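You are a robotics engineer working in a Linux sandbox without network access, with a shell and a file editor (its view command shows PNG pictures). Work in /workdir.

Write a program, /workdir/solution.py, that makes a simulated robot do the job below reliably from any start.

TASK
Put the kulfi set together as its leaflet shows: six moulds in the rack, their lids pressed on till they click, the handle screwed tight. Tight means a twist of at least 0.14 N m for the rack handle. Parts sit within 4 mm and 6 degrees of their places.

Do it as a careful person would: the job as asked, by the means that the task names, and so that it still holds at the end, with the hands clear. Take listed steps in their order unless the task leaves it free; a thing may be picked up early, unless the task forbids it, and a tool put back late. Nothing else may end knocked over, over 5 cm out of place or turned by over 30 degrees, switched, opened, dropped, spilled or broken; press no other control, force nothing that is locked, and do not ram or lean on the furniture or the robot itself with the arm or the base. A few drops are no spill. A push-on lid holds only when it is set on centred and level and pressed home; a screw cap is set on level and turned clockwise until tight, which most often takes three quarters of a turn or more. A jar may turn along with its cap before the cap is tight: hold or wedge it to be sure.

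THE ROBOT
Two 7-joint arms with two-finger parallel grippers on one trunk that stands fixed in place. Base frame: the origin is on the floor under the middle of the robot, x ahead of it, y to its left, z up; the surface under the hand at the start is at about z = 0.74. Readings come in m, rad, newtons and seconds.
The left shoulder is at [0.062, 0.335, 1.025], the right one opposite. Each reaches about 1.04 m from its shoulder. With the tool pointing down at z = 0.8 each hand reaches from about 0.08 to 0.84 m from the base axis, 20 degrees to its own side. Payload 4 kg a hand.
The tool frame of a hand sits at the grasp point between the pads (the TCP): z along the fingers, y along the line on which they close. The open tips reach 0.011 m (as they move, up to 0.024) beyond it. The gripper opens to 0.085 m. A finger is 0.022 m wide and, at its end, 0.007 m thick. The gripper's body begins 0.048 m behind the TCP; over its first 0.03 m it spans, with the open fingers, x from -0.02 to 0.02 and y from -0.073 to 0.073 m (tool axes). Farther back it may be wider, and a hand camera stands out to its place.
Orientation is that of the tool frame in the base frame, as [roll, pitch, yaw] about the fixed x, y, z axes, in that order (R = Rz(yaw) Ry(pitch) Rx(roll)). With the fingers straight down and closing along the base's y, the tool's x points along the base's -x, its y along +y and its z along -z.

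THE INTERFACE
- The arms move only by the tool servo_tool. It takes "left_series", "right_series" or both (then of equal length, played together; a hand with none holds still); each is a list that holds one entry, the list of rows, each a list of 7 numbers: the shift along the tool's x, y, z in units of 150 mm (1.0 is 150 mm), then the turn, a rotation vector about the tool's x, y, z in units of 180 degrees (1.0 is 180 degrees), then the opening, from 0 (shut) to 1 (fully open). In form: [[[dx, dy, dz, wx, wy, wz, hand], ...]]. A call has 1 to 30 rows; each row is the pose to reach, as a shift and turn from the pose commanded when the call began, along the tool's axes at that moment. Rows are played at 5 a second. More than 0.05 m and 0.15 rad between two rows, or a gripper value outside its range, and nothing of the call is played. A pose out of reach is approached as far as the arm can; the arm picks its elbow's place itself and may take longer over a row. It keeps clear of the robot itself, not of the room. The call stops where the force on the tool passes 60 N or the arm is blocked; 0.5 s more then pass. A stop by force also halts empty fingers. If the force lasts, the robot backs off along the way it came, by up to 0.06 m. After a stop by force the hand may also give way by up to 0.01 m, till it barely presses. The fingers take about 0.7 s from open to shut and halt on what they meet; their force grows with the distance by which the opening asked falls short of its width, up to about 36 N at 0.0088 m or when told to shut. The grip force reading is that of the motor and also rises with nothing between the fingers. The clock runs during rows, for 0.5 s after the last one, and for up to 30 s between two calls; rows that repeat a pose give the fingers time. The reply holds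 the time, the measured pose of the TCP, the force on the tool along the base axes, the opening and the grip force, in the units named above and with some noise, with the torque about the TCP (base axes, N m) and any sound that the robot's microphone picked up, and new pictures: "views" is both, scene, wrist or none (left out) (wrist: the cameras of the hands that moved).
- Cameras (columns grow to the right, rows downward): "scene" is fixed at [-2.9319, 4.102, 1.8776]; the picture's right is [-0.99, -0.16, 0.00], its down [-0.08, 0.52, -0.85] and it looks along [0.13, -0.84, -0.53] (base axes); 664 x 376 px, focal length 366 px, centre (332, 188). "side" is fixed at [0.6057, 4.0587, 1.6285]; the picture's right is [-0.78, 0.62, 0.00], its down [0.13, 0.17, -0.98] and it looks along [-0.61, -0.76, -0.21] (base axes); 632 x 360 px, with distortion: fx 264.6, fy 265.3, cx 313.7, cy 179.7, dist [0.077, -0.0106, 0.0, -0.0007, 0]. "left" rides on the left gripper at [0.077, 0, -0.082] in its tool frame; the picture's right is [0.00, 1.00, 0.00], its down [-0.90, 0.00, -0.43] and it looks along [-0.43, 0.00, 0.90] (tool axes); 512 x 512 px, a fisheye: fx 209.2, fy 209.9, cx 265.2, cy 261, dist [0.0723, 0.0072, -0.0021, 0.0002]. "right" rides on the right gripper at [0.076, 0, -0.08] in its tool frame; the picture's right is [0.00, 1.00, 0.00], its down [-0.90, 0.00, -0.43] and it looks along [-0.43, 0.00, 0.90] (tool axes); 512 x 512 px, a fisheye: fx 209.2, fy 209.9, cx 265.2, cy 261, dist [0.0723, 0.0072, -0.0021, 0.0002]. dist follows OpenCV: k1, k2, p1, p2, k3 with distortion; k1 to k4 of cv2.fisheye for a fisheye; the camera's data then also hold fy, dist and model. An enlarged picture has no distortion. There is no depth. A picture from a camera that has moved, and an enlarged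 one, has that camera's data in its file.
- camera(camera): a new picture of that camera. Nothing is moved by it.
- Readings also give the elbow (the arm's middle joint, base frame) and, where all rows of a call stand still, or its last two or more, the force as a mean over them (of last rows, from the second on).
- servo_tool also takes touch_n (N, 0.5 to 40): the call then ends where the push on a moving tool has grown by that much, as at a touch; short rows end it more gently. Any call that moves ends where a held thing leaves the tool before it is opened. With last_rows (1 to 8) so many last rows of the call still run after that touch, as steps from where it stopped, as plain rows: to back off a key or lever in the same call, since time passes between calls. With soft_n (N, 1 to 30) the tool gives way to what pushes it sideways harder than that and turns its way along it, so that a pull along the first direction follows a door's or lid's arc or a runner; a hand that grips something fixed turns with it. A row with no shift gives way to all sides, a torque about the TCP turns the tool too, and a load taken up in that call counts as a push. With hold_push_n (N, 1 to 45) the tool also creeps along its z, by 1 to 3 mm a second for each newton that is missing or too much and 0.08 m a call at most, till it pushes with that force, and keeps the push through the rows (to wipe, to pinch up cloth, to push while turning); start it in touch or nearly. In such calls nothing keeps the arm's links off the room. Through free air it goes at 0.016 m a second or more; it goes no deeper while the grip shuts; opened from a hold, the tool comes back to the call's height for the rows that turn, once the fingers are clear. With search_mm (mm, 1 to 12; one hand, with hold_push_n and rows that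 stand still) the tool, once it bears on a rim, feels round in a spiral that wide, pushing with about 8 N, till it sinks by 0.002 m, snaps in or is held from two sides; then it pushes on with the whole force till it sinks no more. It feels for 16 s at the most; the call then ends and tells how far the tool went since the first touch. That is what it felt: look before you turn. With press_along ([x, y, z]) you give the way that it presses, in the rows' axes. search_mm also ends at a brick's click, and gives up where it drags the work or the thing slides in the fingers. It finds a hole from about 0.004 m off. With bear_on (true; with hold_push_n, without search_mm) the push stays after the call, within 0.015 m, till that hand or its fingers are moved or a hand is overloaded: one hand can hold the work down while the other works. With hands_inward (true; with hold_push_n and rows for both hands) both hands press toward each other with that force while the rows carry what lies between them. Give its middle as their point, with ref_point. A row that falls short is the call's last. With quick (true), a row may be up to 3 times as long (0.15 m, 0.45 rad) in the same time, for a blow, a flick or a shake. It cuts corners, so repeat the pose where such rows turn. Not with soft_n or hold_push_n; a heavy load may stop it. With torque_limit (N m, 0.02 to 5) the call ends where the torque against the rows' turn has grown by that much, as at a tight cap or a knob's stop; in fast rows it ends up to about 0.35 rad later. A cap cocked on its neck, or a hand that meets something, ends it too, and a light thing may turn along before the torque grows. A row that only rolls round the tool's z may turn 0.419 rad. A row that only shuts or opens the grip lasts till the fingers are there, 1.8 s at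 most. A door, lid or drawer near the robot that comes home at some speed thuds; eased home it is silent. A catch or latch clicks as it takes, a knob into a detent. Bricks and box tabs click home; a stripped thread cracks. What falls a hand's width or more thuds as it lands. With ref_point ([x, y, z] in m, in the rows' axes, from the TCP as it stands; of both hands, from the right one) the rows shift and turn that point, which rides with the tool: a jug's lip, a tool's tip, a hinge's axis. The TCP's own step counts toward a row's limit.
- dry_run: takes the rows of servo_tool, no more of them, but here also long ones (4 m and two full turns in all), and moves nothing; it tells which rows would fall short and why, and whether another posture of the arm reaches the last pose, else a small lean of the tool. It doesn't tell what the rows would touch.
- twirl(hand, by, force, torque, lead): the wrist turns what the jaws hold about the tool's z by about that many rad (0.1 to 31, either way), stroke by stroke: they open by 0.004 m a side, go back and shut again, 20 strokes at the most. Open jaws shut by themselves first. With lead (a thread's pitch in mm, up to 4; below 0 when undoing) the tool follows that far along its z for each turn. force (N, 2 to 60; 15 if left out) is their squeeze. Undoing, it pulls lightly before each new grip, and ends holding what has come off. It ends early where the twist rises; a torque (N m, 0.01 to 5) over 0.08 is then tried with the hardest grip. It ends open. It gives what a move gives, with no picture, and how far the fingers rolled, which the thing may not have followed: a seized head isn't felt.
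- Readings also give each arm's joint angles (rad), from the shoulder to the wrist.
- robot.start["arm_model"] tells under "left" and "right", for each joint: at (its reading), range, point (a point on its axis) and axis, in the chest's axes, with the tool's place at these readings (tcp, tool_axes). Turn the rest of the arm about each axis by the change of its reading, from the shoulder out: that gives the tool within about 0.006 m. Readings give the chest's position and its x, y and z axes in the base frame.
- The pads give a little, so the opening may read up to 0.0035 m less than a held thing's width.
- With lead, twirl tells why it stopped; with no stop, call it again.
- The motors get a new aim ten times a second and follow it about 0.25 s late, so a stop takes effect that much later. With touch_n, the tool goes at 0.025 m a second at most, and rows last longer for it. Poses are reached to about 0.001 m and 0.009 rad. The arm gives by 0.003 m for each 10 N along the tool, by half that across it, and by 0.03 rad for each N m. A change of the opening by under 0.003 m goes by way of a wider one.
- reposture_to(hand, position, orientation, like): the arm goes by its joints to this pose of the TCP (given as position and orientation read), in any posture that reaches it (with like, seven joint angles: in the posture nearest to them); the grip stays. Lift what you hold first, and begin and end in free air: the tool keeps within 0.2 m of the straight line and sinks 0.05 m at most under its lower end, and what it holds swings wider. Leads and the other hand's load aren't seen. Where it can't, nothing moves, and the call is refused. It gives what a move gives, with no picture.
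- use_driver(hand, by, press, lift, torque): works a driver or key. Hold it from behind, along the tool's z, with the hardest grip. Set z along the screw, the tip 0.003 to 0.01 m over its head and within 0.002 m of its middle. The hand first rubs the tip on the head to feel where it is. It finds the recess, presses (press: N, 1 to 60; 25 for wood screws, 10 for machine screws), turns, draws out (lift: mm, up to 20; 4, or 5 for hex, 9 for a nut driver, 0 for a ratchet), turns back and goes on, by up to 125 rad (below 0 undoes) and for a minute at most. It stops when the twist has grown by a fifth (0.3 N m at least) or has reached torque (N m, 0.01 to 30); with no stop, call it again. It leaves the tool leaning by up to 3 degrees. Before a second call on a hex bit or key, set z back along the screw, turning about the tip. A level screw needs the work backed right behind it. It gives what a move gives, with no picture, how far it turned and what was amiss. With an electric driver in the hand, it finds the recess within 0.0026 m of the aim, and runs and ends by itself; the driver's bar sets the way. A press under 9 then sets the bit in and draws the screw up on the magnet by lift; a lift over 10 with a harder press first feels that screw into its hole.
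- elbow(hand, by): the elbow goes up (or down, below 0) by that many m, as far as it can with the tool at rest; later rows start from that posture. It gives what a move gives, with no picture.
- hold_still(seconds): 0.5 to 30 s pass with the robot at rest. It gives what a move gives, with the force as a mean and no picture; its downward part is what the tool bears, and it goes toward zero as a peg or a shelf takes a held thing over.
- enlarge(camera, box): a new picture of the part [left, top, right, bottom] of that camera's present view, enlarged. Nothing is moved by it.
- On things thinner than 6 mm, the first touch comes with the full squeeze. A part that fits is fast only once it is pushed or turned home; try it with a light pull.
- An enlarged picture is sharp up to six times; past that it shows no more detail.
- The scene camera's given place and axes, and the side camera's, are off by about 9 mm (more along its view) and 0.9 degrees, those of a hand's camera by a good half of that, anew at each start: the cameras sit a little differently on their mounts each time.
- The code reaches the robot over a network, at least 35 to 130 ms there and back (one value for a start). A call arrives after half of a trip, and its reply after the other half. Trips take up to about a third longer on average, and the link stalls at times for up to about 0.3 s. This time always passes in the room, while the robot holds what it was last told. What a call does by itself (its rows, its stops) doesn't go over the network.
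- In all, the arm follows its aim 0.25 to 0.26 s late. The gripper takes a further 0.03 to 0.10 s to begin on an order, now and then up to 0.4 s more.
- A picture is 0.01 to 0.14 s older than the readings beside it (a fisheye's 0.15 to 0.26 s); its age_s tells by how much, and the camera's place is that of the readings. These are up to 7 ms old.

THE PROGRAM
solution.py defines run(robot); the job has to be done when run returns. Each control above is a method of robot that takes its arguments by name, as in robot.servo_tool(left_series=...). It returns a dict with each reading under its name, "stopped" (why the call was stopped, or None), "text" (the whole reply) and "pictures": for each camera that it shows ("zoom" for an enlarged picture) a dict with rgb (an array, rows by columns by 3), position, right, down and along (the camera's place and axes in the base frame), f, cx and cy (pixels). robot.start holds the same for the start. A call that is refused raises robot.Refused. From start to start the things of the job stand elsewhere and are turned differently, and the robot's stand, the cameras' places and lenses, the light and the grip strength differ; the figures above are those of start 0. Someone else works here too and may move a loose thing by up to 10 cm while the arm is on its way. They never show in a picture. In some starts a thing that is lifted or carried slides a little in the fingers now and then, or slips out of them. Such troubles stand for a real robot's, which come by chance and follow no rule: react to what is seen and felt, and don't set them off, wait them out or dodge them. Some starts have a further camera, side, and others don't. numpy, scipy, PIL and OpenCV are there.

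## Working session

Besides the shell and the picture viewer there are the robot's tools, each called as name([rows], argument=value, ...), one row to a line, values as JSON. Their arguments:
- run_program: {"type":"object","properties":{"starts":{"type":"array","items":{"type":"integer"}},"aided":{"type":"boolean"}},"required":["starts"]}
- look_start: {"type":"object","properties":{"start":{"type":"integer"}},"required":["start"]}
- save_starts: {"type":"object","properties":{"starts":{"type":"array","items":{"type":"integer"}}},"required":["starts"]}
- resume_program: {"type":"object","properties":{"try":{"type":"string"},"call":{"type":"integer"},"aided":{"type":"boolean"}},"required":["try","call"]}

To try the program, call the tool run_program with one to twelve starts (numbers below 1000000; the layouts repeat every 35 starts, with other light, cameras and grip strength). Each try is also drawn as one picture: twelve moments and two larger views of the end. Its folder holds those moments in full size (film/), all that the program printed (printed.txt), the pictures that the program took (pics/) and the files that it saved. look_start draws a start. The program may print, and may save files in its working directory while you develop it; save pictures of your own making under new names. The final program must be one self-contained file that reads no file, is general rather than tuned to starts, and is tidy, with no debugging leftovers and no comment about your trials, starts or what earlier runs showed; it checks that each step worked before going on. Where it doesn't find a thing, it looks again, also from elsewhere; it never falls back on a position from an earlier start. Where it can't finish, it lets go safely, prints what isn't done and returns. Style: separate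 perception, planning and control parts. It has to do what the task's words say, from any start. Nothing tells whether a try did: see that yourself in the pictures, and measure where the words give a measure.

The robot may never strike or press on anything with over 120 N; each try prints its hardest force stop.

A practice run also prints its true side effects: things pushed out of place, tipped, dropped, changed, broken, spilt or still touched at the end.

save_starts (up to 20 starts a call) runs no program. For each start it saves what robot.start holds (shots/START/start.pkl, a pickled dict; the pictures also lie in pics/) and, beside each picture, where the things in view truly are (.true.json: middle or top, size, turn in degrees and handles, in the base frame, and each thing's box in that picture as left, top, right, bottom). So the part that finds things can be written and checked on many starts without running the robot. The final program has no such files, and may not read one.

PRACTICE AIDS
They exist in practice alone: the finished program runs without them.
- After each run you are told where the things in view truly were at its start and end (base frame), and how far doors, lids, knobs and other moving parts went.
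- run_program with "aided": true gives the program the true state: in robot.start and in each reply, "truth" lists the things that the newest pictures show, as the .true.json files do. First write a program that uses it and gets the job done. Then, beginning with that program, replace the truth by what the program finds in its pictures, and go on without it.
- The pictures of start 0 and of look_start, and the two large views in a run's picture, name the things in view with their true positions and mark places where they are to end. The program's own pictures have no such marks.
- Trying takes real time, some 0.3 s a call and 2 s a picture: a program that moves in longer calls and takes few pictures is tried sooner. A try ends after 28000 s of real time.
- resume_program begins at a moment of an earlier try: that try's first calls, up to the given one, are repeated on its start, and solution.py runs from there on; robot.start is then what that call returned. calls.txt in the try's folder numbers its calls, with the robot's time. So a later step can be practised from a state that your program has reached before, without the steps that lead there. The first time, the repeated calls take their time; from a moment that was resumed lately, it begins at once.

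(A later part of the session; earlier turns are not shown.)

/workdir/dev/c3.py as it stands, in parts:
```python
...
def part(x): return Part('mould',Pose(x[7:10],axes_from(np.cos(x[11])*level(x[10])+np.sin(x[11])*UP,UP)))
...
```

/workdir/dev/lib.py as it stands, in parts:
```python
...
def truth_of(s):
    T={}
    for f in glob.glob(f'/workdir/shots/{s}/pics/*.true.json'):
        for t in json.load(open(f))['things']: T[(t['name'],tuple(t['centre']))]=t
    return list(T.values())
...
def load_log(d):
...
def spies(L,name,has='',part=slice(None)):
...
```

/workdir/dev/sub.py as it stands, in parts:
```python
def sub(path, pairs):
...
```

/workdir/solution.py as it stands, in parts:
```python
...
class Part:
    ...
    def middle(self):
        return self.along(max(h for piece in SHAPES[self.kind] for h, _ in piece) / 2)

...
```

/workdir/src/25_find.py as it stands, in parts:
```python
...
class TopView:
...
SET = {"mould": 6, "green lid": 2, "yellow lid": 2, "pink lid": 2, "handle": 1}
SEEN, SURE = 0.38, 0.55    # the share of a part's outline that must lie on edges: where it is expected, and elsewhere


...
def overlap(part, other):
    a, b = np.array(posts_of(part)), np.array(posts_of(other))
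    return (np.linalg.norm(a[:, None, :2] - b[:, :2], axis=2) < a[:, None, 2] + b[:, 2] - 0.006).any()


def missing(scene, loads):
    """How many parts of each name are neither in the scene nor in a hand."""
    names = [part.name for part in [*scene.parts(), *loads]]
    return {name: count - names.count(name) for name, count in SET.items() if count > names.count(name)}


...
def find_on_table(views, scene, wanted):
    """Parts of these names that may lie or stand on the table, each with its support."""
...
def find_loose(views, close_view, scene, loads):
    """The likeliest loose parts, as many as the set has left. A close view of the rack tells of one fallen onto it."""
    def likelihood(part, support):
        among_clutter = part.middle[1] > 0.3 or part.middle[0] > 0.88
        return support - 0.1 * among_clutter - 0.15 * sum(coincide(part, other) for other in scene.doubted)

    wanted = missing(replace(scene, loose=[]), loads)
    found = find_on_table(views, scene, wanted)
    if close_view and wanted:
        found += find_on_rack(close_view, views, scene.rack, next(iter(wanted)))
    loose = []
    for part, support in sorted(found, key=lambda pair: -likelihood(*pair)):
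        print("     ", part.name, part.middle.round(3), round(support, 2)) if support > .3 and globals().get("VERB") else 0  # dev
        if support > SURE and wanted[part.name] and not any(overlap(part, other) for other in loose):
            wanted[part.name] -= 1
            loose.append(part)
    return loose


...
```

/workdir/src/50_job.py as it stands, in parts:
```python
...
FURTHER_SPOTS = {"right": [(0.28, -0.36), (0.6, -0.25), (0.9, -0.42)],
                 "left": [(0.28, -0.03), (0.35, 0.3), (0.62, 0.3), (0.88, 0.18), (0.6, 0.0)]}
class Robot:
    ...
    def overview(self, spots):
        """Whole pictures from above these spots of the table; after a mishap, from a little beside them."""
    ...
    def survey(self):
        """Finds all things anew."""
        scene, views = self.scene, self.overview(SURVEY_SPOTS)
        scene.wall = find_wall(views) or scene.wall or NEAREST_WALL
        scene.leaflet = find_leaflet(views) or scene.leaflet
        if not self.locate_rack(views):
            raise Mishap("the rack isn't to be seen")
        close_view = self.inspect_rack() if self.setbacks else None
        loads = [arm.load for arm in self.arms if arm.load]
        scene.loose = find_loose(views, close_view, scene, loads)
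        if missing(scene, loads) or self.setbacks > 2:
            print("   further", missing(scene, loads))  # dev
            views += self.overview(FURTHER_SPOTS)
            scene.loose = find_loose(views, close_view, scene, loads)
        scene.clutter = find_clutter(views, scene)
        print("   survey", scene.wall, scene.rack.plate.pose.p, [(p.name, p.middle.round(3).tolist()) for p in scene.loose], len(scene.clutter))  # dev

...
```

run_program(starts=[70,75,76,79,82,84,86,87])

```text
start 70: the program ran to its end; ended at 1194 s after 459 calls; force stops 0; side effects: none; picture: runs/021_start70/film.png
truly, at the start (base frame, m): kulfi rack middle [0.646, -0.131, 0.773], turned -94.0 degrees; kulfi mould middle [0.506, 0.003, 0.752], turned 157.0 degrees; kulfi mould middle [0.57, -0.325, 0.752], turned -33.0 degrees; kulfi mould middle [0.602, 0.036, 0.752], turned 166.0 degrees; kulfi mould middle [0.664, -0.322, 0.752], turned -19.0 degrees; kulfi mould middle [0.683, 0.101, 0.752], turned 140.0 degrees; kulfi mould middle [0.74, -0.349, 0.752], turned -9.0 degrees; green mould lid middle [0.497, -0.087, 0.747], turned 172.0 degrees; yellow mould lid middle [0.458, -0.293, 0.747], turned 173.0 degrees; pink mould lid middle [0.443, 0.127, 0.747], turned 158.0 degrees; green mould lid middle [0.827, -0.231, 0.747], turned 144.0 degrees; yellow mould lid middle [0.655, 0.206, 0.747], turned -35.0 degrees; pink mould lid middle [0.868, -0.394, 0.747], turned 40.0 degrees; rack handle middle [0.867, -0.078, 0.783], turned 154.0 degrees; pan support middle [0.645, 0.38, 0.766], turned -90.0 degrees
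truly, at the end (base frame, m): kulfi rack middle [0.646, -0.131, 0.773], turned -94.0 degrees; kulfi mould middle [0.902, -0.156, 0.752], turned -2.0 degrees; kulfi mould middle [0.599, -0.098, 0.787], turned -34.0 degrees; kulfi mould middle [0.651, -0.075, 0.787], turned -63.0 degrees; kulfi mould middle [0.695, -0.164, 0.787], turned 71.0 degrees; kulfi mould middle [0.697, -0.105, 0.787], turned -79.0 degrees; kulfi mould middle [0.641, -0.189, 0.787], turned 150.0 degrees; green mould lid middle [0.497, -0.087, 0.747], turned 172.0 degrees; yellow mould lid middle [0.458, -0.293, 0.747], turned 173.0 degrees; pink mould lid middle [0.443, 0.127, 0.747], turned 158.0 degrees; green mould lid middle [0.827, -0.231, 0.747], turned 144.0 degrees; yellow mould lid middle [0.655, 0.206, 0.747], turned -35.0 degrees; pink mould lid middle [0.868, -0.394, 0.747], turned 40.0 degrees; rack handle middle [0.867, -0.077, 0.783], turned 154.0 degrees
497, -0.088, 0.747]), ('green lid', [0.827, -0.231, 0.747]), ('pink lid', [0.444, 0.128, 0.747]), ('mould', [0.897, -0.167, 0.752])] 92
Looking again, since no mould is within reach.
   rack quality 0.38 0.79
   rack 0.89 [-0.2  0.4  0. ] 0.0
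   hole 0 0.87 0.14 'mould';   hole 1 0.82 0.34 'mould';   hole 2 0.17 0.19 '';   hole 3 0.85 0.22 'mould';   hole 4 0.84 0.18 'mould';   hole 5 0.86 0.25 'mould';   handle 0.13 False
   survey -0.49199999999999977 [ 0.6465 -0.1309  0.74  ] [('yellow lid', [0.656, 0.207, 0.747]), ('handle', [0.868, -0.078, 0.783]), ('pink lid', [0.867, -0.394, 0.747]), ('green lid', [0.827, -0.231, 0.747]), ('yellow lid', [0.458, -0.292, 0.747]), ('pink lid', [0.444, 0.127, 0.747]), ('green lid', [0.498, -0.087, 0.747]), ('mould', [0.902, -0.157, 0.752])] 150
Looking again, since no mould is within reach.
   rack quality 0.28 0.73
   rack 0.86 [-0.5  0.6  0. ] 0.5
   hole 0 0.83 0.3 'mould';   hole 1 0.77 0.37 'mould';   hole 2 0.25 0.23 '';   hole 3 0.66 0.34 'mould';   hole 4 0.76 0.16 'mould';   hole 5 0.85 0.23 'mould';   handle 0.18 False
   further {}
   survey -0.49199999999999977 [ 0.6465 -0.1309  0.74  ] [('yellow lid', [0.656, 0.207, 0.747]), ('handle', [0.868, -0.078, 0.783]), ('green lid', [0.498, -0.086, 0.747]), ('yellow lid', [0.458, -0.293, 0.747]), ('green lid', [0.829, -0.231, 0.747]), ('pink lid', [0.868, -0.394, 0.747]), ('pink lid', [0.444, 0.128, 0.747]), ('mould', [0.689, -0.172, 0.788])] 108
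right picks mould at [ 0.689 -0.172  0.788] slant -56 tilt 0.0 cost 3.9
   part 0.28 [-0.3 -0.5  0. ]
Looking again, since the mould is no longer where it was.
   rack quality 0.4 0.76
   rack 0.86 [-0.6  0.4  0. ] 0.0
   hole 0 0.84 0.12 'mould';   hole 1 0.84 0.28 'mould';   hole 2 0.2 0.21 '';   hole 3 0.87 0.3 'mould';   hole 4 0.82 0.24 'mould';   hole 5 0.78 0.24 'mould';   handle 0.11 False
   further {}
   survey -0.49199999999999977 [ 0.6462 -0.1307  0.74  ] [('yellow lid', [0.656, 0.207, 0.747]), ('pink lid', [0.444, 0.127, 0.747]), ('pink lid', [0.868, -0.394, 0.747]), ('handle', [0.868, -0.078, 0.783]), ('green lid', [0.827, -0.231, 0.747]), ('yellow lid', [0.459, -0.292, 0.747]), ('green lid', [0.498, -0.087, 0.747]), ('mould', [0.903, -0.157, 0.752])] 126
Looking again, since no mould is within reach.
Not done: put a mould in; put a green lid on; put a green lid on; put a yellow lid on; put a yellow lid on; put a pink lid on; put a pink lid on; put the handle on; screw the handle tight.
real 2153 s, cpu 504 s

start 75: the program ran to its end; ended at 1934 s after 707 calls; force stops 0; side effects: none; picture: runs/021_start75/film.png
truly, at the start (base frame, m): kulfi rack middle [0.62, -0.173, 0.773], turned -88.0 degrees; kulfi mould middle [0.449, -0.014, 0.752], turned 175.0 degrees; kulfi mould middle [0.486, -0.38, 0.752], turned -32.0 degrees; kulfi mould middle [0.575, 0.018, 0.752], turned 153.0 degrees; kulfi mould middle [0.601, -0.361, 0.752], turned 7.0 degrees; kulfi mould middle [0.66, -0.009, 0.752], turned 169.0 degrees; kulfi mould middle [0.692, -0.399, 0.752], turned -10.0 degrees; green mould lid middle [0.67, 0.087, 0.747], turned 169.0 degrees; yellow mould lid middle [0.763, -0.319, 0.747], turned -6.0 degrees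; pink mould lid middle [0.773, -0.118, 0.747], turned 76.0 degrees; green mould lid middle [0.423, -0.18, 0.747], turned 34.0 degrees; yellow mould lid middle [0.487, 0.076, 0.747], turned -5.0 degrees; pink mould lid middle [0.618, -0.485, 0.747], turned 92.0 degrees; rack handle middle [0.399, -0.383, 0.783], turned 46.0 degrees
truly, at the end (base frame, m): kulfi rack middle [0.62, -0.173, 0.773], turned -88.0 degrees; kulfi mould middle [0.622, -0.231, 0.787], turned -63.0 degrees; kulfi mould middle [0.569, -0.146, 0.787], turned -23.0 degrees; kulfi mould middle [0.669, -0.14, 0.787], turned -74.0 degrees; kulfi mould middle [0.659, -0.166, 0.806], turned 23.0 degrees; kulfi mould middle [0.617, -0.114, 0.787], turned -72.0 degrees; kulfi mould middle [0.67, -0.201, 0.787], turned 76.0 degrees; green mould lid middle [0.67, 0.087, 0.747], turned 169.0 degrees; yellow mould lid middle [0.763, -0.319, 0.747], turned -6.0 degrees; pink mould lid middle [0.773, -0.118, 0.747], turned 76.0 degrees; green mould lid middle [0.423, -0.18, 0.747], turned 34.0 degrees; yellow mould lid middle [0.487, 0.076, 0.747], turned -5.0 degrees; pink mould lid middle [0.618, -0.485, 0.747], turned 92.0 degrees; rack handle middle [0.399, -0.383, 0.783], turned 46.0 degrees; pan support middle [0.595, 0.33, 0.766], turned -90.0 degrees
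 within reach.
   rack quality 0.32 0.77
   rack 0.78 [ 0.2 -0.6  0. ] 0.6
   hole 0 0.81 0.11 'mould';   hole 1 0.76 0.23 'mould';   hole 2 0.21 0.16 '';   hole 3 0.67 0.21 'mould';   hole 4 0.79 0.28 'mould';   hole 5 0.8 0.25 'mould';   handle 0.19 False
   survey -0.5379999999999998 [ 0.6197 -0.1726  0.74  ] [('handle', [0.399, -0.383, 0.783]), ('green lid', [0.669, 0.087, 0.747]), ('green lid', [0.424, -0.18, 0.747]), ('pink lid', [0.619, -0.484, 0.747]), ('yellow lid', [0.487, 0.076, 0.747]), ('yellow lid', [0.764, -0.317, 0.747]), ('pink lid', [0.774, -0.118, 0.747]), ('mould', [0.989, 0.41, 0.752])] 186
Looking again, since no mould is within reach.
   rack quality 0.3 0.74
   rack 0.76 [-0.  -0.5  0. ] 0.2
   hole 0 0.89 0.33 'mould';   hole 1 0.77 0.29 'mould';   hole 2 0.16 0.19 '';   hole 3 0.7 0.23 'mould';   hole 4 0.73 0.36 'mould';   hole 5 0.75 0.27 'mould';   handle 0.18 False
   survey -0.5419999999999998 [ 0.6195 -0.1727  0.74  ] [('handle', [0.399, -0.383, 0.783]), ('green lid', [0.67, 0.087, 0.747]), ('green lid', [0.423, -0.18, 0.747]), ('yellow lid', [0.764, -0.318, 0.747]), ('pink lid', [0.62, -0.483, 0.747]), ('pink lid', [0.774, -0.117, 0.747]), ('mould', [0.561, -0.151, 0.789]), ('yellow lid', [0.486, 0.076, 0.747])] 42
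right picks mould at [ 0.561 -0.151  0.789] slant -56 tilt 0.0 cost 3.71
   part 0.22 [5.6 7.1 0. ]
Looking again, since the mould is no longer where it was.
   rack quality 0.12 0.76
Looking again, since the rack isn't to be seen.
   rack quality 0.35 0.79
   rack 0.82 [-0.5  0.   0. ] 0.5
   hole 0 0.73 0.32 'mould';   hole 1 0.73 0.09 'mould';   hole 2 0.12 0.09 '';   hole 3 0.75 0.34 'mould';   hole 4 0.75 0.27 'mould';   hole 5 0.72 0.24 'mould';   handle 0.15 False
   further {'mould': 1}
   survey -0.5399999999999998 [ 0.6194 -0.1724  0.74  ] [('green lid', [0.424, -0.179, 0.747]), ('yellow lid', [0.488, 0.076, 0.747]), ('handle', [0.4, -0.382, 0.783]), ('green lid', [0.67, 0.087, 0.747]), ('yellow lid', [0.763, -0.319, 0.747]), ('pink lid', [0.771, -0.119, 0.747]), ('mould', [0.667, -0.207, 0.786]), ('pink lid', [0.619, -0.483, 0.747])] 66
right picks mould at [ 0.667 -0.207  0.786] slant -56 tilt 0.0 cost 4.34
   part 0.2 [-0.5 -4.   0. ]
Looking again, since the mould is no longer where it was.
Not done: put a mould in; put a green lid on; put a green lid on; put a yellow lid on; put a yellow lid on; put a pink lid on; put a pink lid on; put the handle on; screw the handle tight.
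real 3164 s, cpu 918 s

start 76: the program ran to its end; ended at 1514 s after 602 calls; force stops 0; side effects: none; picture: runs/021_start76/film.png
truly, at the start (base frame, m): kulfi rack middle [0.499, -0.182, 0.773], turned -91.0 degrees; kulfi mould middle [0.434, -0.022, 0.752], turned -166.0 degrees; kulfi mould middle [0.474, -0.36, 0.752], turned -23.0 degrees; kulfi mould middle [0.537, 0.011, 0.752], turned 152.0 degrees; kulfi mould middle [0.573, -0.386, 0.752], turned 4.0 degrees; kulfi mould middle [0.615, 0.007, 0.752], turned 135.0 degrees; kulfi mould middle [0.663, -0.359, 0.752], turned -22.0 degrees; green mould lid middle [0.445, 0.201, 0.747], turned 26.0 degrees; yellow mould lid middle [0.786, -0.456, 0.747], turned 159.0 degrees; pink mould lid middle [0.767, 0.007, 0.747], turned -129.0 degrees; green mould lid middle [0.41, -0.517, 0.747], turned -23.0 degrees; yellow mould lid middle [0.779, -0.162, 0.747], turned 139.0 degrees; pink mould lid middle [0.676, -0.244, 0.747], turned -39.0 degrees; rack handle middle [0.768, -0.384, 0.783], turned -61.0 degrees; pan support middle [0.595, 0.33, 0.766], turned -90.0 degrees; crown cover middle [0.715, 0.205, 0.747], turned -90.0 degrees
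truly, at the end (base frame, m): kulfi rack middle [0.499, -0.182, 0.773], turned -91.0 degrees; kulfi mould middle [0.549, -0.21, 0.787], turned 147.0 degrees; kulfi mould middle [0.45, -0.151, 0.787], turned 59.0 degrees; kulfi mould middle [0.5, -0.124, 0.787], turned -91.0 degrees; kulfi mould middle [0.448, -0.211, 0.787], turned -30.0 degrees; kulfi mould middle [0.55, -0.153, 0.787], turned -92.0 degrees; kulfi mould middle [0.498, -0.238, 0.787], turned -12.0 degrees; green mould lid middle [0.5, -0.124, 0.829], turned -109.0 degrees; yellow mould lid middle [0.786, -0.456, 0.747], turned 159.0 degrees; pink mould lid middle [0.767, 0.007, 0.747], turned -129.0 degrees; green mould lid middle [0.498, -0.238, 0.829], turned -100.0 degrees; yellow mould lid middle [0.522, -0.215, 0.816], turned 124.0 degrees; pink mould lid middle [0.676, -0.244, 0.747], turned -39.0 degrees; rack handle middle [0.768, -0.384, 0.783], turned -61.0 degrees; pan support middle [0.595, 0.33, 0.766], turned -90.0 degrees
 of the right hand.
   rack quality 0.43 0.83
   rack 0.85 [0.3 0.5 0. ] 0.6
   hole 0 0.26 0.9 'lid';   hole 1 0.74 0.27 'mould';   hole 2 0.83 0.31 'mould';   hole 3 0.22 0.8 'lid';   hole 4 0.78 0.22 'mould';   hole 5 0.92 0.17 'mould';   handle 0.22 False
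   survey -0.5419999999999998 [ 0.4988 -0.1814  0.74  ] [('handle', [0.767, -0.384, 0.783]), ('yellow lid', [0.785, -0.456, 0.747]), ('pink lid', [0.765, 0.007, 0.747]), ('yellow lid', [0.522, -0.215, 0.816]), ('pink lid', [0.675, -0.246, 0.747])] 24
Looking again, since no yellow lid is within reach.
   rack quality 0.39 0.8
   rack 0.86 [0.7 1.2 0. ] 0.6
   hole 0 0.25 0.91 'lid';   hole 1 0.8 0.3 'mould';   hole 2 0.79 0.38 'mould';   hole 3 0.26 0.79 'lid';   hole 4 0.74 0.26 'mould';   hole 5 0.88 0.16 'mould';   handle 0.14 False
   survey -0.5419999999999998 [ 0.4989 -0.1812  0.74  ] [('handle', [0.767, -0.384, 0.783]), ('pink lid', [0.766, 0.008, 0.747]), ('pink lid', [0.677, -0.245, 0.747]), ('yellow lid', [0.785, -0.455, 0.747]), ('yellow lid', [0.521, -0.215, 0.815])] 52
right picks yellow lid at [ 0.521 -0.215  0.815] slant -45 tilt 10.0 cost 5.1
   part 0.46 [-1.7 -1.1  0. ]
Looking again, since the way down isn't free for the right hand.
   rack quality 0.43 0.76
   rack 0.83 [0.1 0.3 0. ] 0.3
   hole 0 0.34 0.82 'lid';   hole 1 0.79 0.28 'mould';   hole 2 0.8 0.28 'mould';   hole 3 0.23 0.85 'lid';   hole 4 0.74 0.22 'mould';   hole 5 0.93 0.19 'mould';   handle 0.15 False
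   further {}
   survey -0.5499999999999998 [ 0.4986 -0.1814  0.74  ] [('handle', [0.767, -0.384, 0.783]), ('yellow lid', [0.786, -0.456, 0.747]), ('pink lid', [0.676, -0.244, 0.747]), ('pink lid', [0.765, 0.007, 0.747]), ('yellow lid', [0.521, -0.215, 0.815])] 16
Looking again, since no yellow lid is within reach.
   rack quality 0.45 0.78
   rack 0.85 [-0.3  0.1  0. ] 0.3
   hole 0 0.26 0.89 'lid';   hole 1 0.73 0.26 'mould';   hole 2 0.82 0.3 'mould';   hole 3 0.25 0.8 'lid';   hole 4 0.78 0.22 'mould';   hole 5 0.92 0.16 'mould';   handle 0.22 False
   further {}
   survey -0.5399999999999998 [ 0.4987 -0.1814  0.74  ] [('handle', [0.768, -0.384, 0.783]), ('pink lid', [0.766, 0.007, 0.747]), ('yellow lid', [0.786, -0.456, 0.747]), ('pink lid', [0.676, -0.244, 0.747]), ('yellow lid', [0.521, -0.215, 0.815])] 30
Looking again, since no yellow lid is within reach.
Not done: put a yellow lid on; put a yellow lid on; put a pink lid on; put a pink lid on; put the handle on; screw the handle tight.
real 2496 s, cpu 565 s

start 79: the program ran to its end; ended at 1321 s after 498 calls; force stops 0; side effects: none; picture: runs/021_start79/film.png
truly, at the start (base frame, m): kulfi rack middle [0.567, -0.182, 0.773], turned 74.0 degrees; kulfi mould middle [0.489, -0.006, 0.752], turned 134.0 degrees; kulfi mould middle [0.506, -0.386, 0.752], turned -37.0 degrees; kulfi mould middle [0.615, -0.01, 0.752], turned 174.0 degrees; kulfi mould middle [0.618, -0.351, 0.752], turned -33.0 degrees; kulfi mould middle [0.706, -0.004, 0.752], turned 168.0 degrees; kulfi mould middle [0.729, -0.34, 0.752], turned -32.0 degrees; green mould lid middle [0.729, -0.131, 0.747], turned 29.0 degrees; pink mould lid middle [0.478, 0.142, 0.747], turned 164.0 degrees; green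 mould lid middle [0.416, -0.355, 0.747], turned -49.0 degrees; yellow mould lid middle [0.692, 0.11, 0.747], turned -106.0 degrees; pink mould lid middle [0.737, -0.473, 0.747], turned -119.0 degrees; rack handle middle [0.802, -0.382, 0.783], turned -70.0 degrees; pan support middle [0.595, 0.33, 0.766], turned -90.0 degrees
truly, at the end (base frame, m): kulfi rack middle [0.567, -0.182, 0.773], turned 74.0 degrees; kulfi mould middle [0.624, -0.168, 0.787], turned -77.0 degrees; kulfi mould middle [0.525, -0.141, 0.787], turned -33.0 degrees; kulfi mould middle [0.608, -0.223, 0.787], turned 133.0 degrees; kulfi mould middle [0.548, -0.235, 0.786], turned -14.0 degrees; kulfi mould middle [0.583, -0.126, 0.787], turned -79.0 degrees; kulfi mould middle [0.511, -0.195, 0.787], turned -41.0 degrees; green mould lid middle [0.729, -0.131, 0.747], turned 29.0 degrees; yellow mould lid middle [0.733, -0.21, 0.747], turned 22.0 degrees; pink mould lid middle [0.478, 0.142, 0.747], turned 164.0 degrees; green mould lid middle [0.416, -0.355, 0.747], turned -49.0 degrees; yellow mould lid middle [0.692, 0.11, 0.747], turned -106.0 degrees; pink mould lid middle [0.737, -0.473, 0.747], turned -119.0 degrees; rack handle middle [0.802, -0.382, 0.783], turned -70.0 degrees; pan support middle [0.595, 0.33, 0.766], turned -90.0 degrees
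76, 0.747]), ('pink lid', [0.477, 0.141, 0.747]), ('green lid', [0.416, -0.355, 0.747]), ('mould', [1.031, 0.419, 0.752])] 502
Looking again, since no mould is within reach.
   rack quality 0.4 0.77
   rack 0.79 [0.2 0.  0. ] 0.3
   hole 0 0.86 0.24 'mould';   hole 1 0.78 0.26 'mould';   hole 2 0.79 0.32 'mould';   hole 3 0.33 0.22 '';   hole 4 0.7 0.24 'mould';   hole 5 0.81 0.12 'mould';   handle 0.12 False
   survey -0.5419999999999998 [ 0.567  -0.1822  0.74  ] [('green lid', [0.417, -0.355, 0.747]), ('handle', [0.804, -0.382, 0.783]), ('green lid', [0.727, -0.132, 0.747]), ('yellow lid', [0.692, 0.11, 0.747]), ('pink lid', [0.738, -0.472, 0.747]), ('yellow lid', [0.733, -0.211, 0.747]), ('pink lid', [0.478, 0.139, 0.747]), ('mould', [1.004, 0.411, 0.752])] 206
Looking again, since no mould is within reach.
   rack quality 0.39 0.77
   rack 0.79 [0.4 0.1 0. ] 0.8
   hole 0 0.81 0.13 'mould';   hole 1 0.84 0.22 'mould';   hole 2 0.8 0.37 'mould';   hole 3 0.32 0.29 '';   hole 4 0.67 0.28 'mould';   hole 5 0.79 0.14 'mould';   handle 0.08 False
   further {'mould': 1}
   survey -0.5419999999999998 [ 0.567  -0.1822  0.74  ] [('yellow lid', [0.693, 0.11, 0.747]), ('handle', [0.803, -0.383, 0.783]), ('pink lid', [0.738, -0.474, 0.747]), ('green lid', [0.728, -0.131, 0.747]), ('yellow lid', [0.756, 0.274, 0.747]), ('green lid', [0.416, -0.354, 0.747]), ('pink lid', [0.477, 0.141, 0.747]), ('mould', [0.934, 0.409, 0.752])] 464
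Looking again, since no mould is within reach.
   rack quality 0.5 0.78
   rack 0.79 [-0.1 -0.1  0. ] 0.8
   hole 0 0.81 0.19 'mould';   hole 1 0.8 0.31 'mould';   hole 2 0.7 0.29 'mould';   hole 3 0.13 0.27 '';   hole 4 0.75 0.24 'mould';   hole 5 0.8 0.23 'mould';   handle 0.14 False
   further {}
   survey -0.5419999999999998 [ 0.5668 -0.1824  0.74  ] [('yellow lid', [0.693, 0.11, 0.747]), ('handle', [0.802, -0.382, 0.783]), ('yellow lid', [0.733, -0.21, 0.747]), ('pink lid', [0.738, -0.473, 0.747]), ('pink lid', [0.477, 0.142, 0.747]), ('green lid', [0.416, -0.354, 0.747]), ('green lid', [0.728, -0.13, 0.747]), ('mould', [0.716, 0.205, 0.783])] 206
right picks mould at [0.716 0.205 0.783] slant 132 tilt 0.0 cost 7.74
      near mould 0.45
   part 0.27 [-5.6 -0.1  0. ]
Looking again, since the mould is no longer where it was.
Not done: put a mould in; put a green lid on; put a green lid on; put a yellow lid on; put a yellow lid on; put a pink lid on; put a pink lid on; put the handle on; screw the handle tight.
real 2500 s, cpu 658 s

start 82: the program ran to its end; ended at 2037 s after 762 calls; force stops 0; side effects: none; picture: runs/021_start82/film.png
truly, at the start (base frame, m): kulfi rack middle [0.621, -0.242, 0.773], turned -97.0 degrees; kulfi mould middle [0.513, -0.051, 0.752], turned 161.0 degrees; kulfi mould middle [0.496, -0.43, 0.752], turned -71.0 degrees; kulfi mould middle [0.622, -0.025, 0.752], turned 153.0 degrees; kulfi mould middle [0.61, -0.412, 0.752], turned -32.0 degrees; kulfi mould middle [0.797, -0.163, 0.752], turned 122.0 degrees; kulfi mould middle [0.715, -0.411, 0.752], turned -28.0 degrees; green mould lid middle [0.351, 0.115, 0.747], turned 158.0 degrees; yellow mould lid middle [0.821, -0.402, 0.747], turned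 92.0 degrees; pink mould lid middle [0.375, -0.15, 0.747], turned -5.0 degrees; green mould lid middle [0.552, -0.538, 0.747], turned -85.0 degrees; yellow mould lid middle [0.705, 0.082, 0.747], turned 27.0 degrees; pink mould lid middle [0.763, -0.513, 0.747], turned -16.0 degrees; rack handle middle [0.486, -0.197, 0.783], turned -149.0 degrees; pan support middle [0.595, 0.28, 0.766], turned -90.0 degrees
truly, at the end (base frame, m): kulfi rack middle [0.621, -0.242, 0.773], turned -97.0 degrees; kulfi mould middle [0.667, -0.276, 0.787], turned 68.0 degrees; kulfi mould middle [0.629, -0.185, 0.787], turned -70.0 degrees; kulfi mould middle [0.676, -0.22, 0.787], turned -67.0 degrees; kulfi mould middle [0.616, -0.305, 0.786], turned 50.0 degrees; kulfi mould middle [0.567, -0.266, 0.787], turned -27.0 degrees; kulfi mould middle [0.574, -0.208, 0.787], turned -96.0 degrees; green mould lid middle [0.351, 0.115, 0.747], turned 158.0 degrees; yellow mould lid middle [0.821, -0.403, 0.747], turned 92.0 degrees; pink mould lid middle [0.375, -0.15, 0.747], turned -5.0 degrees; green mould lid middle [0.552, -0.538, 0.747], turned -85.0 degrees; yellow mould lid middle [0.705, 0.082, 0.747], turned 27.0 degrees; pink mould lid middle [0.763, -0.513, 0.747], turned -16.0 degrees; rack handle middle [0.486, -0.197, 0.783], turned -149.0 degrees; pan support middle [0.595, 0.28, 0.766], turned -90.0 degrees
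nk lid', [0.376, -0.15, 0.747]), ('yellow lid', [0.706, 0.082, 0.747]), ('yellow lid', [0.82, -0.403, 0.747]), ('mould', [0.981, 0.359, 0.752])] 350
Looking again, since no mould is within reach.
   rack quality 0.32 0.75
   rack 0.77 [-0.2 -0.   0. ] 0.6
   hole 0 0.83 0.22 'mould';   hole 1 0.86 0.24 'mould';   hole 2 0.77 0.24 'mould';   hole 3 0.16 0.22 '';   hole 4 0.75 0.25 'mould';   hole 5 0.86 0.2 'mould';   handle 0.11 False
   survey -0.5999999999999999 [ 0.6212 -0.2424  0.74  ] [('green lid', [0.552, -0.539, 0.747]), ('green lid', [0.352, 0.114, 0.747]), ('yellow lid', [0.82, -0.403, 0.747]), ('yellow lid', [0.706, 0.082, 0.747]), ('handle', [0.487, -0.197, 0.783]), ('pink lid', [0.761, -0.513, 0.747]), ('pink lid', [0.376, -0.15, 0.747]), ('mould', [0.962, 0.391, 0.752])] 812
Looking again, since no mould is within reach.
   rack quality 0.42 0.81
   rack 0.74 [-0.9  1.5  0. ] 0.8
   hole 0 0.87 0.22 'mould';   hole 1 0.82 0.21 'mould';   hole 2 0.81 0.23 'mould';   hole 3 0.13 0.14 '';   hole 4 0.73 0.31 'mould';   hole 5 0.9 0.23 'mould';   handle 0.1 False
   further {}
   survey -0.5899999999999999 [ 0.6209 -0.2424  0.74  ] [('green lid', [0.351, 0.114, 0.747]), ('green lid', [0.551, -0.54, 0.747]), ('yellow lid', [0.705, 0.082, 0.747]), ('handle', [0.487, -0.197, 0.783]), ('pink lid', [0.762, -0.512, 0.747]), ('pink lid', [0.376, -0.15, 0.747]), ('yellow lid', [0.821, -0.403, 0.747]), ('mould', [0.672, -0.228, 0.788])] 344
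left picks mould at [ 0.672 -0.228  0.788] slant 48 tilt 0.0 cost 4.91
   part 0.0 [-0.8  1.   0. ]
Looking again, since the mould is no longer where it was.
   rack quality 0.33 0.72
   rack 0.8 [-0.7  1.6  0. ] 0.4
   hole 0 0.93 0.19 'mould';   hole 1 0.79 0.25 'mould';   hole 2 0.87 0.34 'mould';   hole 3 0.14 0.16 '';   hole 4 0.74 0.24 'mould';   hole 5 0.83 0.15 'mould';   handle 0.12 False
   further {}
   survey -0.5899999999999999 [ 0.6213 -0.2424  0.74  ] [('green lid', [0.352, 0.115, 0.747]), ('handle', [0.486, -0.197, 0.783]), ('green lid', [0.551, -0.539, 0.747]), ('yellow lid', [0.704, 0.082, 0.747]), ('yellow lid', [0.821, -0.403, 0.747]), ('pink lid', [0.376, -0.15, 0.747]), ('pink lid', [0.761, -0.513, 0.747]), ('mould', [0.991, 0.36, 0.752])] 710
Looking again, since no mould is within reach.
Not done: put a mould in; put a green lid on; put a green lid on; put a yellow lid on; put a yellow lid on; put a pink lid on; put a pink lid on; put the handle on; screw the handle tight.
real 3268 s, cpu 986 s

start 84: the program ran to its end; ended at 2777 s after 1114 calls; force stops 0; side effects: none; picture: runs/021_start84/film.png
truly, at the start (base frame, m): kulfi rack middle [0.652, -0.109, 0.773], turned 179.0 degrees; kulfi mould middle [0.521, 0.043, 0.752], turned 179.0 degrees; kulfi mould middle [0.418, -0.269, 0.752], turned -55.0 degrees; kulfi mould middle [0.62, 0.064, 0.752], turned 165.0 degrees; kulfi mould middle [0.573, -0.279, 0.752], turned -2.0 degrees; kulfi mould middle [0.695, 0.049, 0.752], turned 145.0 degrees; kulfi mould middle [0.659, -0.333, 0.752], turned -32.0 degrees; green mould lid middle [0.357, 0.005, 0.747], turned -141.0 degrees; yellow mould lid middle [0.728, -0.289, 0.747], turned -179.0 degrees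; pink mould lid middle [0.409, -0.145, 0.747], turned 43.0 degrees; green mould lid middle [0.38, -0.398, 0.747], turned -140.0 degrees; yellow mould lid middle [0.803, -0.175, 0.747], turned 70.0 degrees; pink mould lid middle [0.497, -0.441, 0.747], turned -57.0 degrees; rack handle middle [0.836, -0.335, 0.783], turned 17.0 degrees; crown cover middle [0.715, 0.255, 0.747], turned -90.0 degrees
truly, at the end (base frame, m): kulfi rack middle [0.652, -0.109, 0.773], turned 179.0 degrees; kulfi mould middle [0.711, -0.111, 0.787], turned 45.0 degrees; kulfi mould middle [0.594, -0.108, 0.787], turned 120.0 degrees; kulfi mould middle [0.68, -0.159, 0.787], turned 13.0 degrees; kulfi mould middle [0.625, -0.058, 0.787], turned -31.0 degrees; kulfi mould middle [0.683, -0.06, 0.787], turned -78.0 degrees; kulfi mould middle [0.623, -0.158, 0.787], turned -179.0 degrees; green mould lid middle [0.68, -0.159, 0.829], turned -173.0 degrees; yellow mould lid middle [0.594, -0.108, 0.829], turned -118.0 degrees; pink mould lid middle [0.683, -0.06, 0.829], turned 59.0 degrees; green mould lid middle [0.625, -0.058, 0.829], turned -96.0 degrees; yellow mould lid middle [0.711, -0.111, 0.829], turned 83.0 degrees; pink mould lid middle [0.623, -0.158, 0.829], turned 3.0 degrees; rack handle middle [0.675, -0.101, 0.837], turned 63.0 degrees; pan support middle [0.595, 0.38, 0.766], turned -90.0 degrees
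ht picks pink lid at [ 0.658 -0.051  0.841] slant 10 tilt 0.0 cost 1.85
   part 0.88 [-0.4 -0.3  0. ]
   load 0.88 [ 0.4  0.9 -0. ] [ 1.  -0.5  0.2]
   rack 0.77 [-0.3 -0.   0. ] 0.1
   seat mould 5 0.8 [ 0.3 -0.8  0.1]
   load 0.91 [-0.  -0.5 -0.3] [-0. -0. -0.]
   press True [-0.2  0.5  0.3] [-0.6  0.3  4.7]
   seat lid 5 0.86 [ 1.  -1.5 -0.1]
right picks pink lid at [ 0.497 -0.44   0.747] slant -15 tilt 0.0 cost 2.48
   part 0.84 [-0.5 -1.3  0. ]
   load 0.8 [-0.7  0.7  1. ] [-0.5  0.4  0.1]
   rack 0.69 [ 0.8 -0.1  0. ] 1.2
   seat mould 2 0.76 [1.  0.5 0.3]
   load 0.85 [-0.2  0.2 -0.7] [ 0.4 -0.1 -0.1]
   press True [0.7 0.8 0.6] [-0.1 -0.3  6.9]
   seat lid 2 0.72 [ 1.5 -0.   0.7]
right picks handle at [ 0.837 -0.335  0.783] slant 20 tilt 0.0 cost 0.87
   part 0.89 [-0.  -0.5  0. ]
   load 0.82 [0.  0.4 1.2] [-0.1  0.9 -0. ]
CHAOS drops handle [ 0.675 -0.1    0.94 ]
Looking again, since the handle slipped out of the right hand.
   rack quality 0.29 0.67
   rack 0.83 [-1.1 -0.2  0. ] 1.0
   hole 0 0.35 0.89 'lid';   hole 1 0.27 0.85 'lid';   hole 2 0.26 0.76 'lid';   hole 3 0.24 0.76 'lid';   hole 4 0.22 0.69 'lid';   hole 5 0.34 0.76 'lid';   handle 0.12 False
   further {'handle': 1}
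   survey -0.49199999999999977 [ 0.6521 -0.109   0.74  ] [] 0
Looking again, since no handle is to be seen.
   rack quality 0.17 0.7
   rack 0.74 [-1.1 -0.7  0. ] 0.8
   hole 0 0.32 0.89 'lid';   hole 1 0.3 0.81 'lid';   hole 2 0.25 0.7 'lid';   hole 3 0.26 0.8 'lid';   hole 4 0.22 0.86 'lid';   hole 5 0.26 0.73 'lid';   handle 0.12 False
   further {'handle': 1}
   survey -0.49199999999999977 [ 0.6522 -0.109   0.74  ] [] 0
Looking again, since no handle is to be seen.
   rack quality 0.22 0.73
   rack 0.79 [-1.2 -0.   0. ] 1.0
   hole 0 0.29 0.87 'lid';   hole 1 0.07 0.95 'lid';   hole 2 0.19 0.84 'lid';   hole 3 0.28 0.81 'lid';   hole 4 0.18 0.63 'lid';   hole 5 0.32 0.68 'lid';   handle 0.11 False
   further {'handle': 1}
   survey -0.49199999999999977 [ 0.6522 -0.1088  0.74  ] [] 0
Looking again, since no handle is to be seen.
   rack quality 0.24 0.67
   rack 0.83 [ 0.5 -0.7  0. ] 1.3
   hole 0 0.31 0.8 'lid';   hole 1 0.26 0.88 'lid';   hole 2 0.23 0.71 'lid';   hole 3 0.24 0.71 'lid';   hole 4 0.2 0.68 'lid';   hole 5 0.29 0.74 'lid';   handle 0.11 False
   further {'handle': 1}
   survey -0.49199999999999977 [ 0.6523 -0.1092  0.74  ] [] 0
Looking again, since no handle is to be seen.
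Not done: put the handle on; screw the handle tight.
real 3824 s, cpu 1025 s

start 86: the program ran to its end; ended at 939 s after 370 calls; force stops 0; side effects: none; picture: runs/021_start86/film.png
truly, at the start (base frame, m): kulfi rack middle [0.579, -0.228, 0.773], turned -73.0 degrees; kulfi mould middle [0.426, -0.124, 0.752], turned 164.0 degrees; kulfi mould middle [0.466, -0.406, 0.752], turned -20.0 degrees; kulfi mould middle [0.517, -0.043, 0.752], turned 136.0 degrees; kulfi mould middle [0.592, -0.436, 0.752], turned 6.0 degrees; kulfi mould middle [0.614, -0.036, 0.752], turned 175.0 degrees; kulfi mould middle [0.766, -0.33, 0.752], turned -41.0 degrees; green mould lid middle [0.431, 0.021, 0.747], turned -138.0 degrees; yellow mould lid middle [0.476, -0.54, 0.747], turned -36.0 degrees; pink mould lid middle [0.739, -0.199, 0.747], turned -102.0 degrees; green mould lid middle [0.854, -0.432, 0.747], turned -110.0 degrees; yellow mould lid middle [0.713, -0.012, 0.747], turned 122.0 degrees; pink mould lid middle [0.786, -0.479, 0.747], turned -92.0 degrees; rack handle middle [0.797, -0.036, 0.783], turned 111.0 degrees; pan support middle [0.595, 0.28, 0.766], turned -90.0 degrees; crown cover middle [0.715, 0.155, 0.747], turned -90.0 degrees
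truly, at the end (base frame, m): kulfi rack middle [0.579, -0.228, 0.773], turned -73.0 degrees; kulfi mould middle [0.636, -0.241, 0.787], turned -73.0 degrees; kulfi mould middle [0.562, -0.172, 0.787], turned -44.0 degrees; kulfi mould middle [0.54, -0.27, 0.787], turned -14.0 degrees; kulfi mould middle [0.469, -0.181, 0.779], turned 135.0 degrees; kulfi mould middle [0.596, -0.283, 0.787], turned 60.0 degrees; kulfi mould middle [0.619, -0.187, 0.787], turned -57.0 degrees; green mould lid middle [0.431, 0.021, 0.747], turned -138.0 degrees; yellow mould lid middle [0.476, -0.54, 0.747], turned -36.0 degrees; pink mould lid middle [0.739, -0.199, 0.747], turned -102.0 degrees; green mould lid middle [0.854, -0.432, 0.747], turned -110.0 degrees; yellow mould lid middle [0.713, -0.012, 0.747], turned 122.0 degrees; pink mould lid middle [0.786, -0.479, 0.747], turned -92.0 degrees; rack handle middle [0.797, -0.036, 0.783], turned 111.0 degrees; pan support middle [0.595, 0.28, 0.766], turned -90.0 degrees
3.9
   part 0.83 [-0.  -0.9  0. ]
   load 0.88 [ 0.8 -0.1 -0.2] [ 0.1 -0.5 -0.2]
CHAOS drops mould [ 0.506 -0.192  0.904]
Looking again, since the mould slipped out of the right hand.
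   rack quality 0.34 0.73
   rack 0.84 [0.4 0.3 0. ] 0.1
   hole 0 0.82 0.19 'mould';   hole 1 0.28 0.2 '';   hole 2 0.78 0.3 'mould';   hole 3 0.73 0.3 'mould';   hole 4 0.8 0.25 'mould';   hole 5 0.85 0.24 'mould';   handle 0.12 False
   further {'mould': 1}
   survey -0.5899999999999999 [ 0.5793 -0.2283  0.74  ] [('green lid', [0.854, -0.431, 0.747]), ('yellow lid', [0.476, -0.539, 0.747]), ('green lid', [0.431, 0.021, 0.747]), ('pink lid', [0.786, -0.478, 0.747]), ('yellow lid', [0.713, -0.012, 0.747]), ('handle', [0.797, -0.036, 0.783]), ('pink lid', [0.739, -0.199, 0.747]), ('mould', [0.714, 0.155, 0.783])] 154
right picks mould at [0.714 0.155 0.783] slant 132 tilt 0.0 cost 7.61
      near mould 0.42
   part 0.23 [ 3.  -0.2  0. ]
Looking again, since the mould is no longer where it was.
   rack quality 0.4 0.83
   rack 0.85 [ 0.4 -0.8  0. ] 0.2
   hole 0 0.81 0.19 'mould';   hole 1 0.29 0.16 '';   hole 2 0.73 0.27 'mould';   hole 3 0.74 0.28 'mould';   hole 4 0.8 0.2 'mould';   hole 5 0.84 0.19 'mould';   handle 0.11 False
   further {}
   survey -0.5899999999999999 [ 0.5794 -0.2284  0.74  ] [('green lid', [0.854, -0.431, 0.747]), ('yellow lid', [0.476, -0.539, 0.747]), ('handle', [0.797, -0.036, 0.783]), ('pink lid', [0.786, -0.478, 0.747]), ('green lid', [0.431, 0.022, 0.747]), ('yellow lid', [0.713, -0.012, 0.747]), ('pink lid', [0.74, -0.199, 0.747]), ('mould', [0.946, 0.359, 0.752])] 620
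Looking again, since no mould is within reach.
   rack quality 0.28 0.75
   rack 0.85 [0.5 0.3 0. ] 0.0
   hole 0 0.91 0.23 'mould';   hole 1 0.18 0.16 '';   hole 2 0.84 0.3 'mould';   hole 3 0.74 0.24 'mould';   hole 4 0.76 0.24 'mould';   hole 5 0.9 0.18 'mould';   handle 0.1 False
   further {'mould': 1}
   survey -0.5899999999999999 [ 0.5794 -0.2281  0.74  ] [('yellow lid', [0.475, -0.539, 0.747]), ('green lid', [0.854, -0.431, 0.747]), ('pink lid', [0.786, -0.478, 0.747]), ('yellow lid', [0.713, -0.011, 0.747]), ('green lid', [0.431, 0.021, 0.747]), ('pink lid', [0.739, -0.2, 0.747]), ('handle', [0.797, -0.036, 0.783])] 36
Looking again, since no mould is to be seen.
Not done: put a mould in; put a green lid on; put a green lid on; put a yellow lid on; put a yellow lid on; put a pink lid on; put a pink lid on; put the handle on; screw the handle tight.
real 1805 s, cpu 426 s

start 87: the program ran to its end; ended at 1310 s after 505 calls; force stops 0; side effects: none; picture: runs/021_start87/film.png
truly, at the start (base frame, m): kulfi rack middle [0.628, -0.121, 0.773], turned -84.0 degrees; kulfi mould middle [0.527, 0.051, 0.752], turned 149.0 degrees; kulfi mould middle [0.53, -0.35, 0.752], turned -46.0 degrees; kulfi mould middle [0.604, 0.091, 0.752], turned 139.0 degrees; kulfi mould middle [0.612, -0.279, 0.752], turned -25.0 degrees; kulfi mould middle [0.772, -0.073, 0.752], turned 161.0 degrees; kulfi mould middle [0.717, -0.287, 0.752], turned -15.0 degrees; green mould lid middle [0.422, 0.081, 0.747], turned 33.0 degrees; yellow mould lid middle [0.623, -0.442, 0.747], turned -142.0 degrees; pink mould lid middle [0.652, 0.213, 0.747], turned 101.0 degrees; green mould lid middle [0.449, -0.287, 0.747], turned -159.0 degrees; yellow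 mould lid middle [0.73, 0.135, 0.747], turned 57.0 degrees; pink mould lid middle [0.338, -0.3, 0.747], turned 77.0 degrees; rack handle middle [0.776, -0.187, 0.783], turned -26.0 degrees; crown cover middle [0.715, 0.255, 0.747], turned -90.0 degrees; pan support middle [0.595, 0.38, 0.766], turned -90.0 degrees
truly, at the end (base frame, m): kulfi rack middle [0.629, -0.121, 0.773], turned -84.0 degrees; kulfi mould middle [0.677, -0.086, 0.787], turned -69.0 degrees; kulfi mould middle [0.577, -0.097, 0.787], turned -22.0 degrees; kulfi mould middle [0.683, -0.143, 0.787], turned -85.0 degrees; kulfi mould middle [0.636, -0.179, 0.787], turned 114.0 degrees; kulfi mould middle [0.587, -0.185, 0.837], turned 11.0 degrees; kulfi mould middle [0.622, -0.064, 0.787], turned -40.0 degrees; green mould lid middle [0.422, 0.081, 0.747], turned 33.0 degrees; yellow mould lid middle [0.623, -0.442, 0.747], turned -142.0 degrees; pink mould lid middle [0.652, 0.213, 0.747], turned 101.0 degrees; green mould lid middle [0.449, -0.287, 0.747], turned -159.0 degrees; yellow mould lid middle [0.73, 0.135, 0.747], turned 57.0 degrees; pink mould lid middle [0.338, -0.3, 0.747], turned 77.0 degrees; rack handle middle [0.776, -0.187, 0.783], turned -26.0 degrees; pan support middle [0.595, 0.38, 0.766], turned -90.0 degrees
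nk lid', [0.652, 0.213, 0.747]), ('handle', [0.775, -0.187, 0.783]), ('yellow lid', [0.731, 0.134, 0.747]), ('green lid', [0.424, 0.081, 0.747]), ('pink lid', [0.338, -0.301, 0.747])] 250
Looking again, since no mould is to be seen.
   rack quality 0.25 0.69
   rack 0.81 [-0.2 -0.2  0. ] 0.2
   hole 0 0.89 0.25 'mould';   hole 1 0.83 0.19 'mould';   hole 2 0.19 0.12 '';   hole 3 0.65 0.24 'mould';   hole 4 0.81 0.24 'mould';   hole 5 0.82 0.12 'mould';   handle 0.13 False
   further {'mould': 1}
   survey -0.49199999999999977 [ 0.6293 -0.1209  0.74  ] [('yellow lid', [0.624, -0.44, 0.747]), ('green lid', [0.423, 0.08, 0.747]), ('pink lid', [0.653, 0.213, 0.747]), ('pink lid', [0.338, -0.3, 0.747]), ('green lid', [0.449, -0.286, 0.747]), ('yellow lid', [0.731, 0.135, 0.747]), ('handle', [0.776, -0.185, 0.783])] 190
Looking again, since no mould is to be seen.
   rack quality 0.23 0.78
   rack 0.86 [-0.5 -0.3  0. ] 0.0
   hole 0 0.8 0.22 'mould';   hole 1 0.88 0.36 'mould';   hole 2 0.22 0.21 '';   hole 3 0.68 0.31 'mould';   hole 4 0.79 0.24 'mould';   hole 5 0.85 0.15 'mould';   handle 0.14 False
   further {'mould': 1}
   survey -0.49199999999999977 [ 0.6295 -0.121   0.74  ] [('pink lid', [0.653, 0.212, 0.747]), ('handle', [0.775, -0.187, 0.783]), ('green lid', [0.423, 0.081, 0.747]), ('green lid', [0.449, -0.288, 0.747]), ('yellow lid', [0.624, -0.441, 0.747]), ('yellow lid', [0.731, 0.135, 0.747]), ('pink lid', [0.339, -0.3, 0.747])] 262
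Looking again, since no mould is to be seen.
   rack quality 0.22 0.67
   rack 0.83 [0.1 0.4 0. ] 0.2
   hole 0 0.84 0.17 'mould';   hole 1 0.72 0.33 'mould';   hole 2 0.08 0.1 '';   hole 3 0.84 0.17 'mould';   hole 4 0.8 0.25 'mould';   hole 5 0.68 0.3 'mould';   handle 0.03 False
   further {'mould': 1}
   survey -0.4939999999999998 [ 0.6296 -0.1207  0.74  ] [('handle', [0.776, -0.186, 0.783]), ('green lid', [0.423, 0.081, 0.747]), ('green lid', [0.449, -0.287, 0.747]), ('yellow lid', [0.73, 0.135, 0.747]), ('pink lid', [0.339, -0.3, 0.747]), ('pink lid', [0.653, 0.213, 0.747]), ('yellow lid', [0.624, -0.441, 0.747]), ('mould', [0.611, -0.07, 0.789])] 238
right picks mould at [ 0.611 -0.07   0.789] slant 64 tilt 0.0 cost 3.96
   part 0.36 [1.1 0.7 0. ]
Looking again, since the mould is no longer where it was.
Not done: put a mould in; put a green lid on; put a green lid on; put a yellow lid on; put a yellow lid on; put a pink lid on; put a pink lid on; put the handle on; screw the handle tight.
real 2333 s, cpu 555 s
```

```bash
cd /workdir && cat > dev/ed.py <<'E'
from sub import *
sub('src/25_find.py',[('''SEEN, SURE = 0.38, 0.55    # the share of a part's outline that must lie on edges: where it is expected, and elsewhere
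''','''# The share of a part's outline that must lie on edges: where it is expected, to be worth a close look, to be certain.
SEEN, LIKELY, SURE = 0.38, 0.45, 0.55
'''),('''    """The likeliest loose parts, as many as the set has left. A close view of the rack tells of one fallen onto it."""
''','''    """The likeliest loose parts, as many as the set has left, and whether all of those are found for certain.

    A close view of the rack tells of a part that has fallen onto it.
    """
'''),('''    loose = []
    for part, support''','''    loose, certain = [], True
    for part, support'''),('''        if support > SURE and wanted[part.name] and not any(overlap(part, other) for other in loose):
            wanted[part.name] -= 1
            loose.append(part)
    return loose
''','''        if support > LIKELY and wanted[part.name] and not any(overlap(part, other) for other in loose):
            wanted[part.name] -= 1
            loose.append(part)
            certain &= likelihood(part, support) > SURE
    return loose, certain and not any(wanted.values())
''')])
sub('src/50_job.py',[('''        scene.loose = find_loose(views, close_view, scene, loads)
        if missing(scene, loads) or self.setbacks > 2:
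            print("   further", missing(scene, loads))  # dev
            views += self.overview(FURTHER_SPOTS)
            scene.loose = find_loose(views, close_view, scene, loads)
''','''        scene.loose, certain = find_loose(views, close_view, scene, loads)
        if not certain or self.setbacks > 2:
            print("   further", missing(scene, loads))  # dev
            views += self.overview(FURTHER_SPOTS)
            scene.loose, _ = find_loose(views, close_view, scene, loads)
''')])
E
python dev/ed.py && ./mk.sh; grep -c CHAOS solution.py; cat dev/chaos.py
cat > dev/h3.py <<'E'
from lib import *
import lib
for d in sys.argv[1:]:
    L=load_log(d); n=int(d.split('start')[1])%35
    try: a,old=spies(L,'find_loose','',slice(0,1))[0]
    except Exception as e: print(d,'no',e); continue
    views,scene,loads=a[0],a[-2],a[-1]
    if not isinstance(scene,Scene): print(d,'old'); continue
    found=find_on_table(views,scene,dict(SET))
    T=[t for t in truth_of(n) if 'mould' in t['name'] or 'handle' in t['name']]
    def real(p): return any(np.linalg.norm(p.middle-t['centre'])<0.02 and (p.kind=='lid')==('lid' in t['name']) for t in T)
    best=sorted(round(float(max([s for p,s in found if np.linalg.norm(p.middle-t['centre'])<0.004],default=0)),2) for t in T)
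    ph=sorted([(round(float(s),2),p.name,p.middle[:2].round(2).tolist()) for p,s in found if not real(p)],reverse=True)
    print(d,best[:3],'| in',[x for x in ph if x[2][1]<=0.3 and x[2][0]<=0.88][:1],'| out',[x for x in ph if not(x[2][1]<=0.3 and x[2][0]<=0.88)][:1],flush=True)
    del L,a,views
E
(python dev/h3.py 016_start1 016_start19 016_start4 016_start7 017_start11 017_start15 017_start2 017_start8 018_start37 018_start40 018_start41 018_start44 020_start38 020_start43 020_start46 020_start48 021_start70 021_start75 021_start76 021_start79 021_start82 021_start84 021_start86 021_start87 > dev/h3.txt 2>&1 &)
```

```text
2014 solution.py
0


# ---- development only: lets a few loads fall, to test the recovery
PATIENCE = 5
_line_up, _chaos = Job.line_up, {}
def line_up(self, arm, approach):
    if not _chaos:
        rnd = _chaos['rnd'] = np.random.default_rng(int(arm.robot.start['left_position'][0] * 1e4) + 1)
        _chaos.update(mould=set(rnd.choice(range(3, 9), 3, replace=False)), lid=set(rnd.choice(range(1, 8), 2, replace=False)), handle={1}, n={})
    kind, rnd = arm.load.kind, _chaos['rnd']
    _chaos['n'][kind] = _chaos['n'].get(kind, 0) + 1
    if _chaos['n'][kind] in _chaos[kind]:
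        self.go(arm, approach)
        arm.glide(arm.tool.toward(approach.hover, rnd.uniform(0, 1)).shifted(rnd.normal(0, 0.02, 3) * [1, 1, 0]))
        print('CHAOS drops', arm.load.name, arm.held().middle.round(3))
        row = [0.0] * 6
        arm.robot.servo_tool(**{arm.hand + '_series': [[row + [min(1, (arm.width + 0.012) / 0.085)]] * 4 + [row + [0.0]] * 3]}, views='none')
    return _line_up(self, arm, approach)
Job.line_up = line_up
Job.screw = lambda self: self.twists.append(0.2)
```

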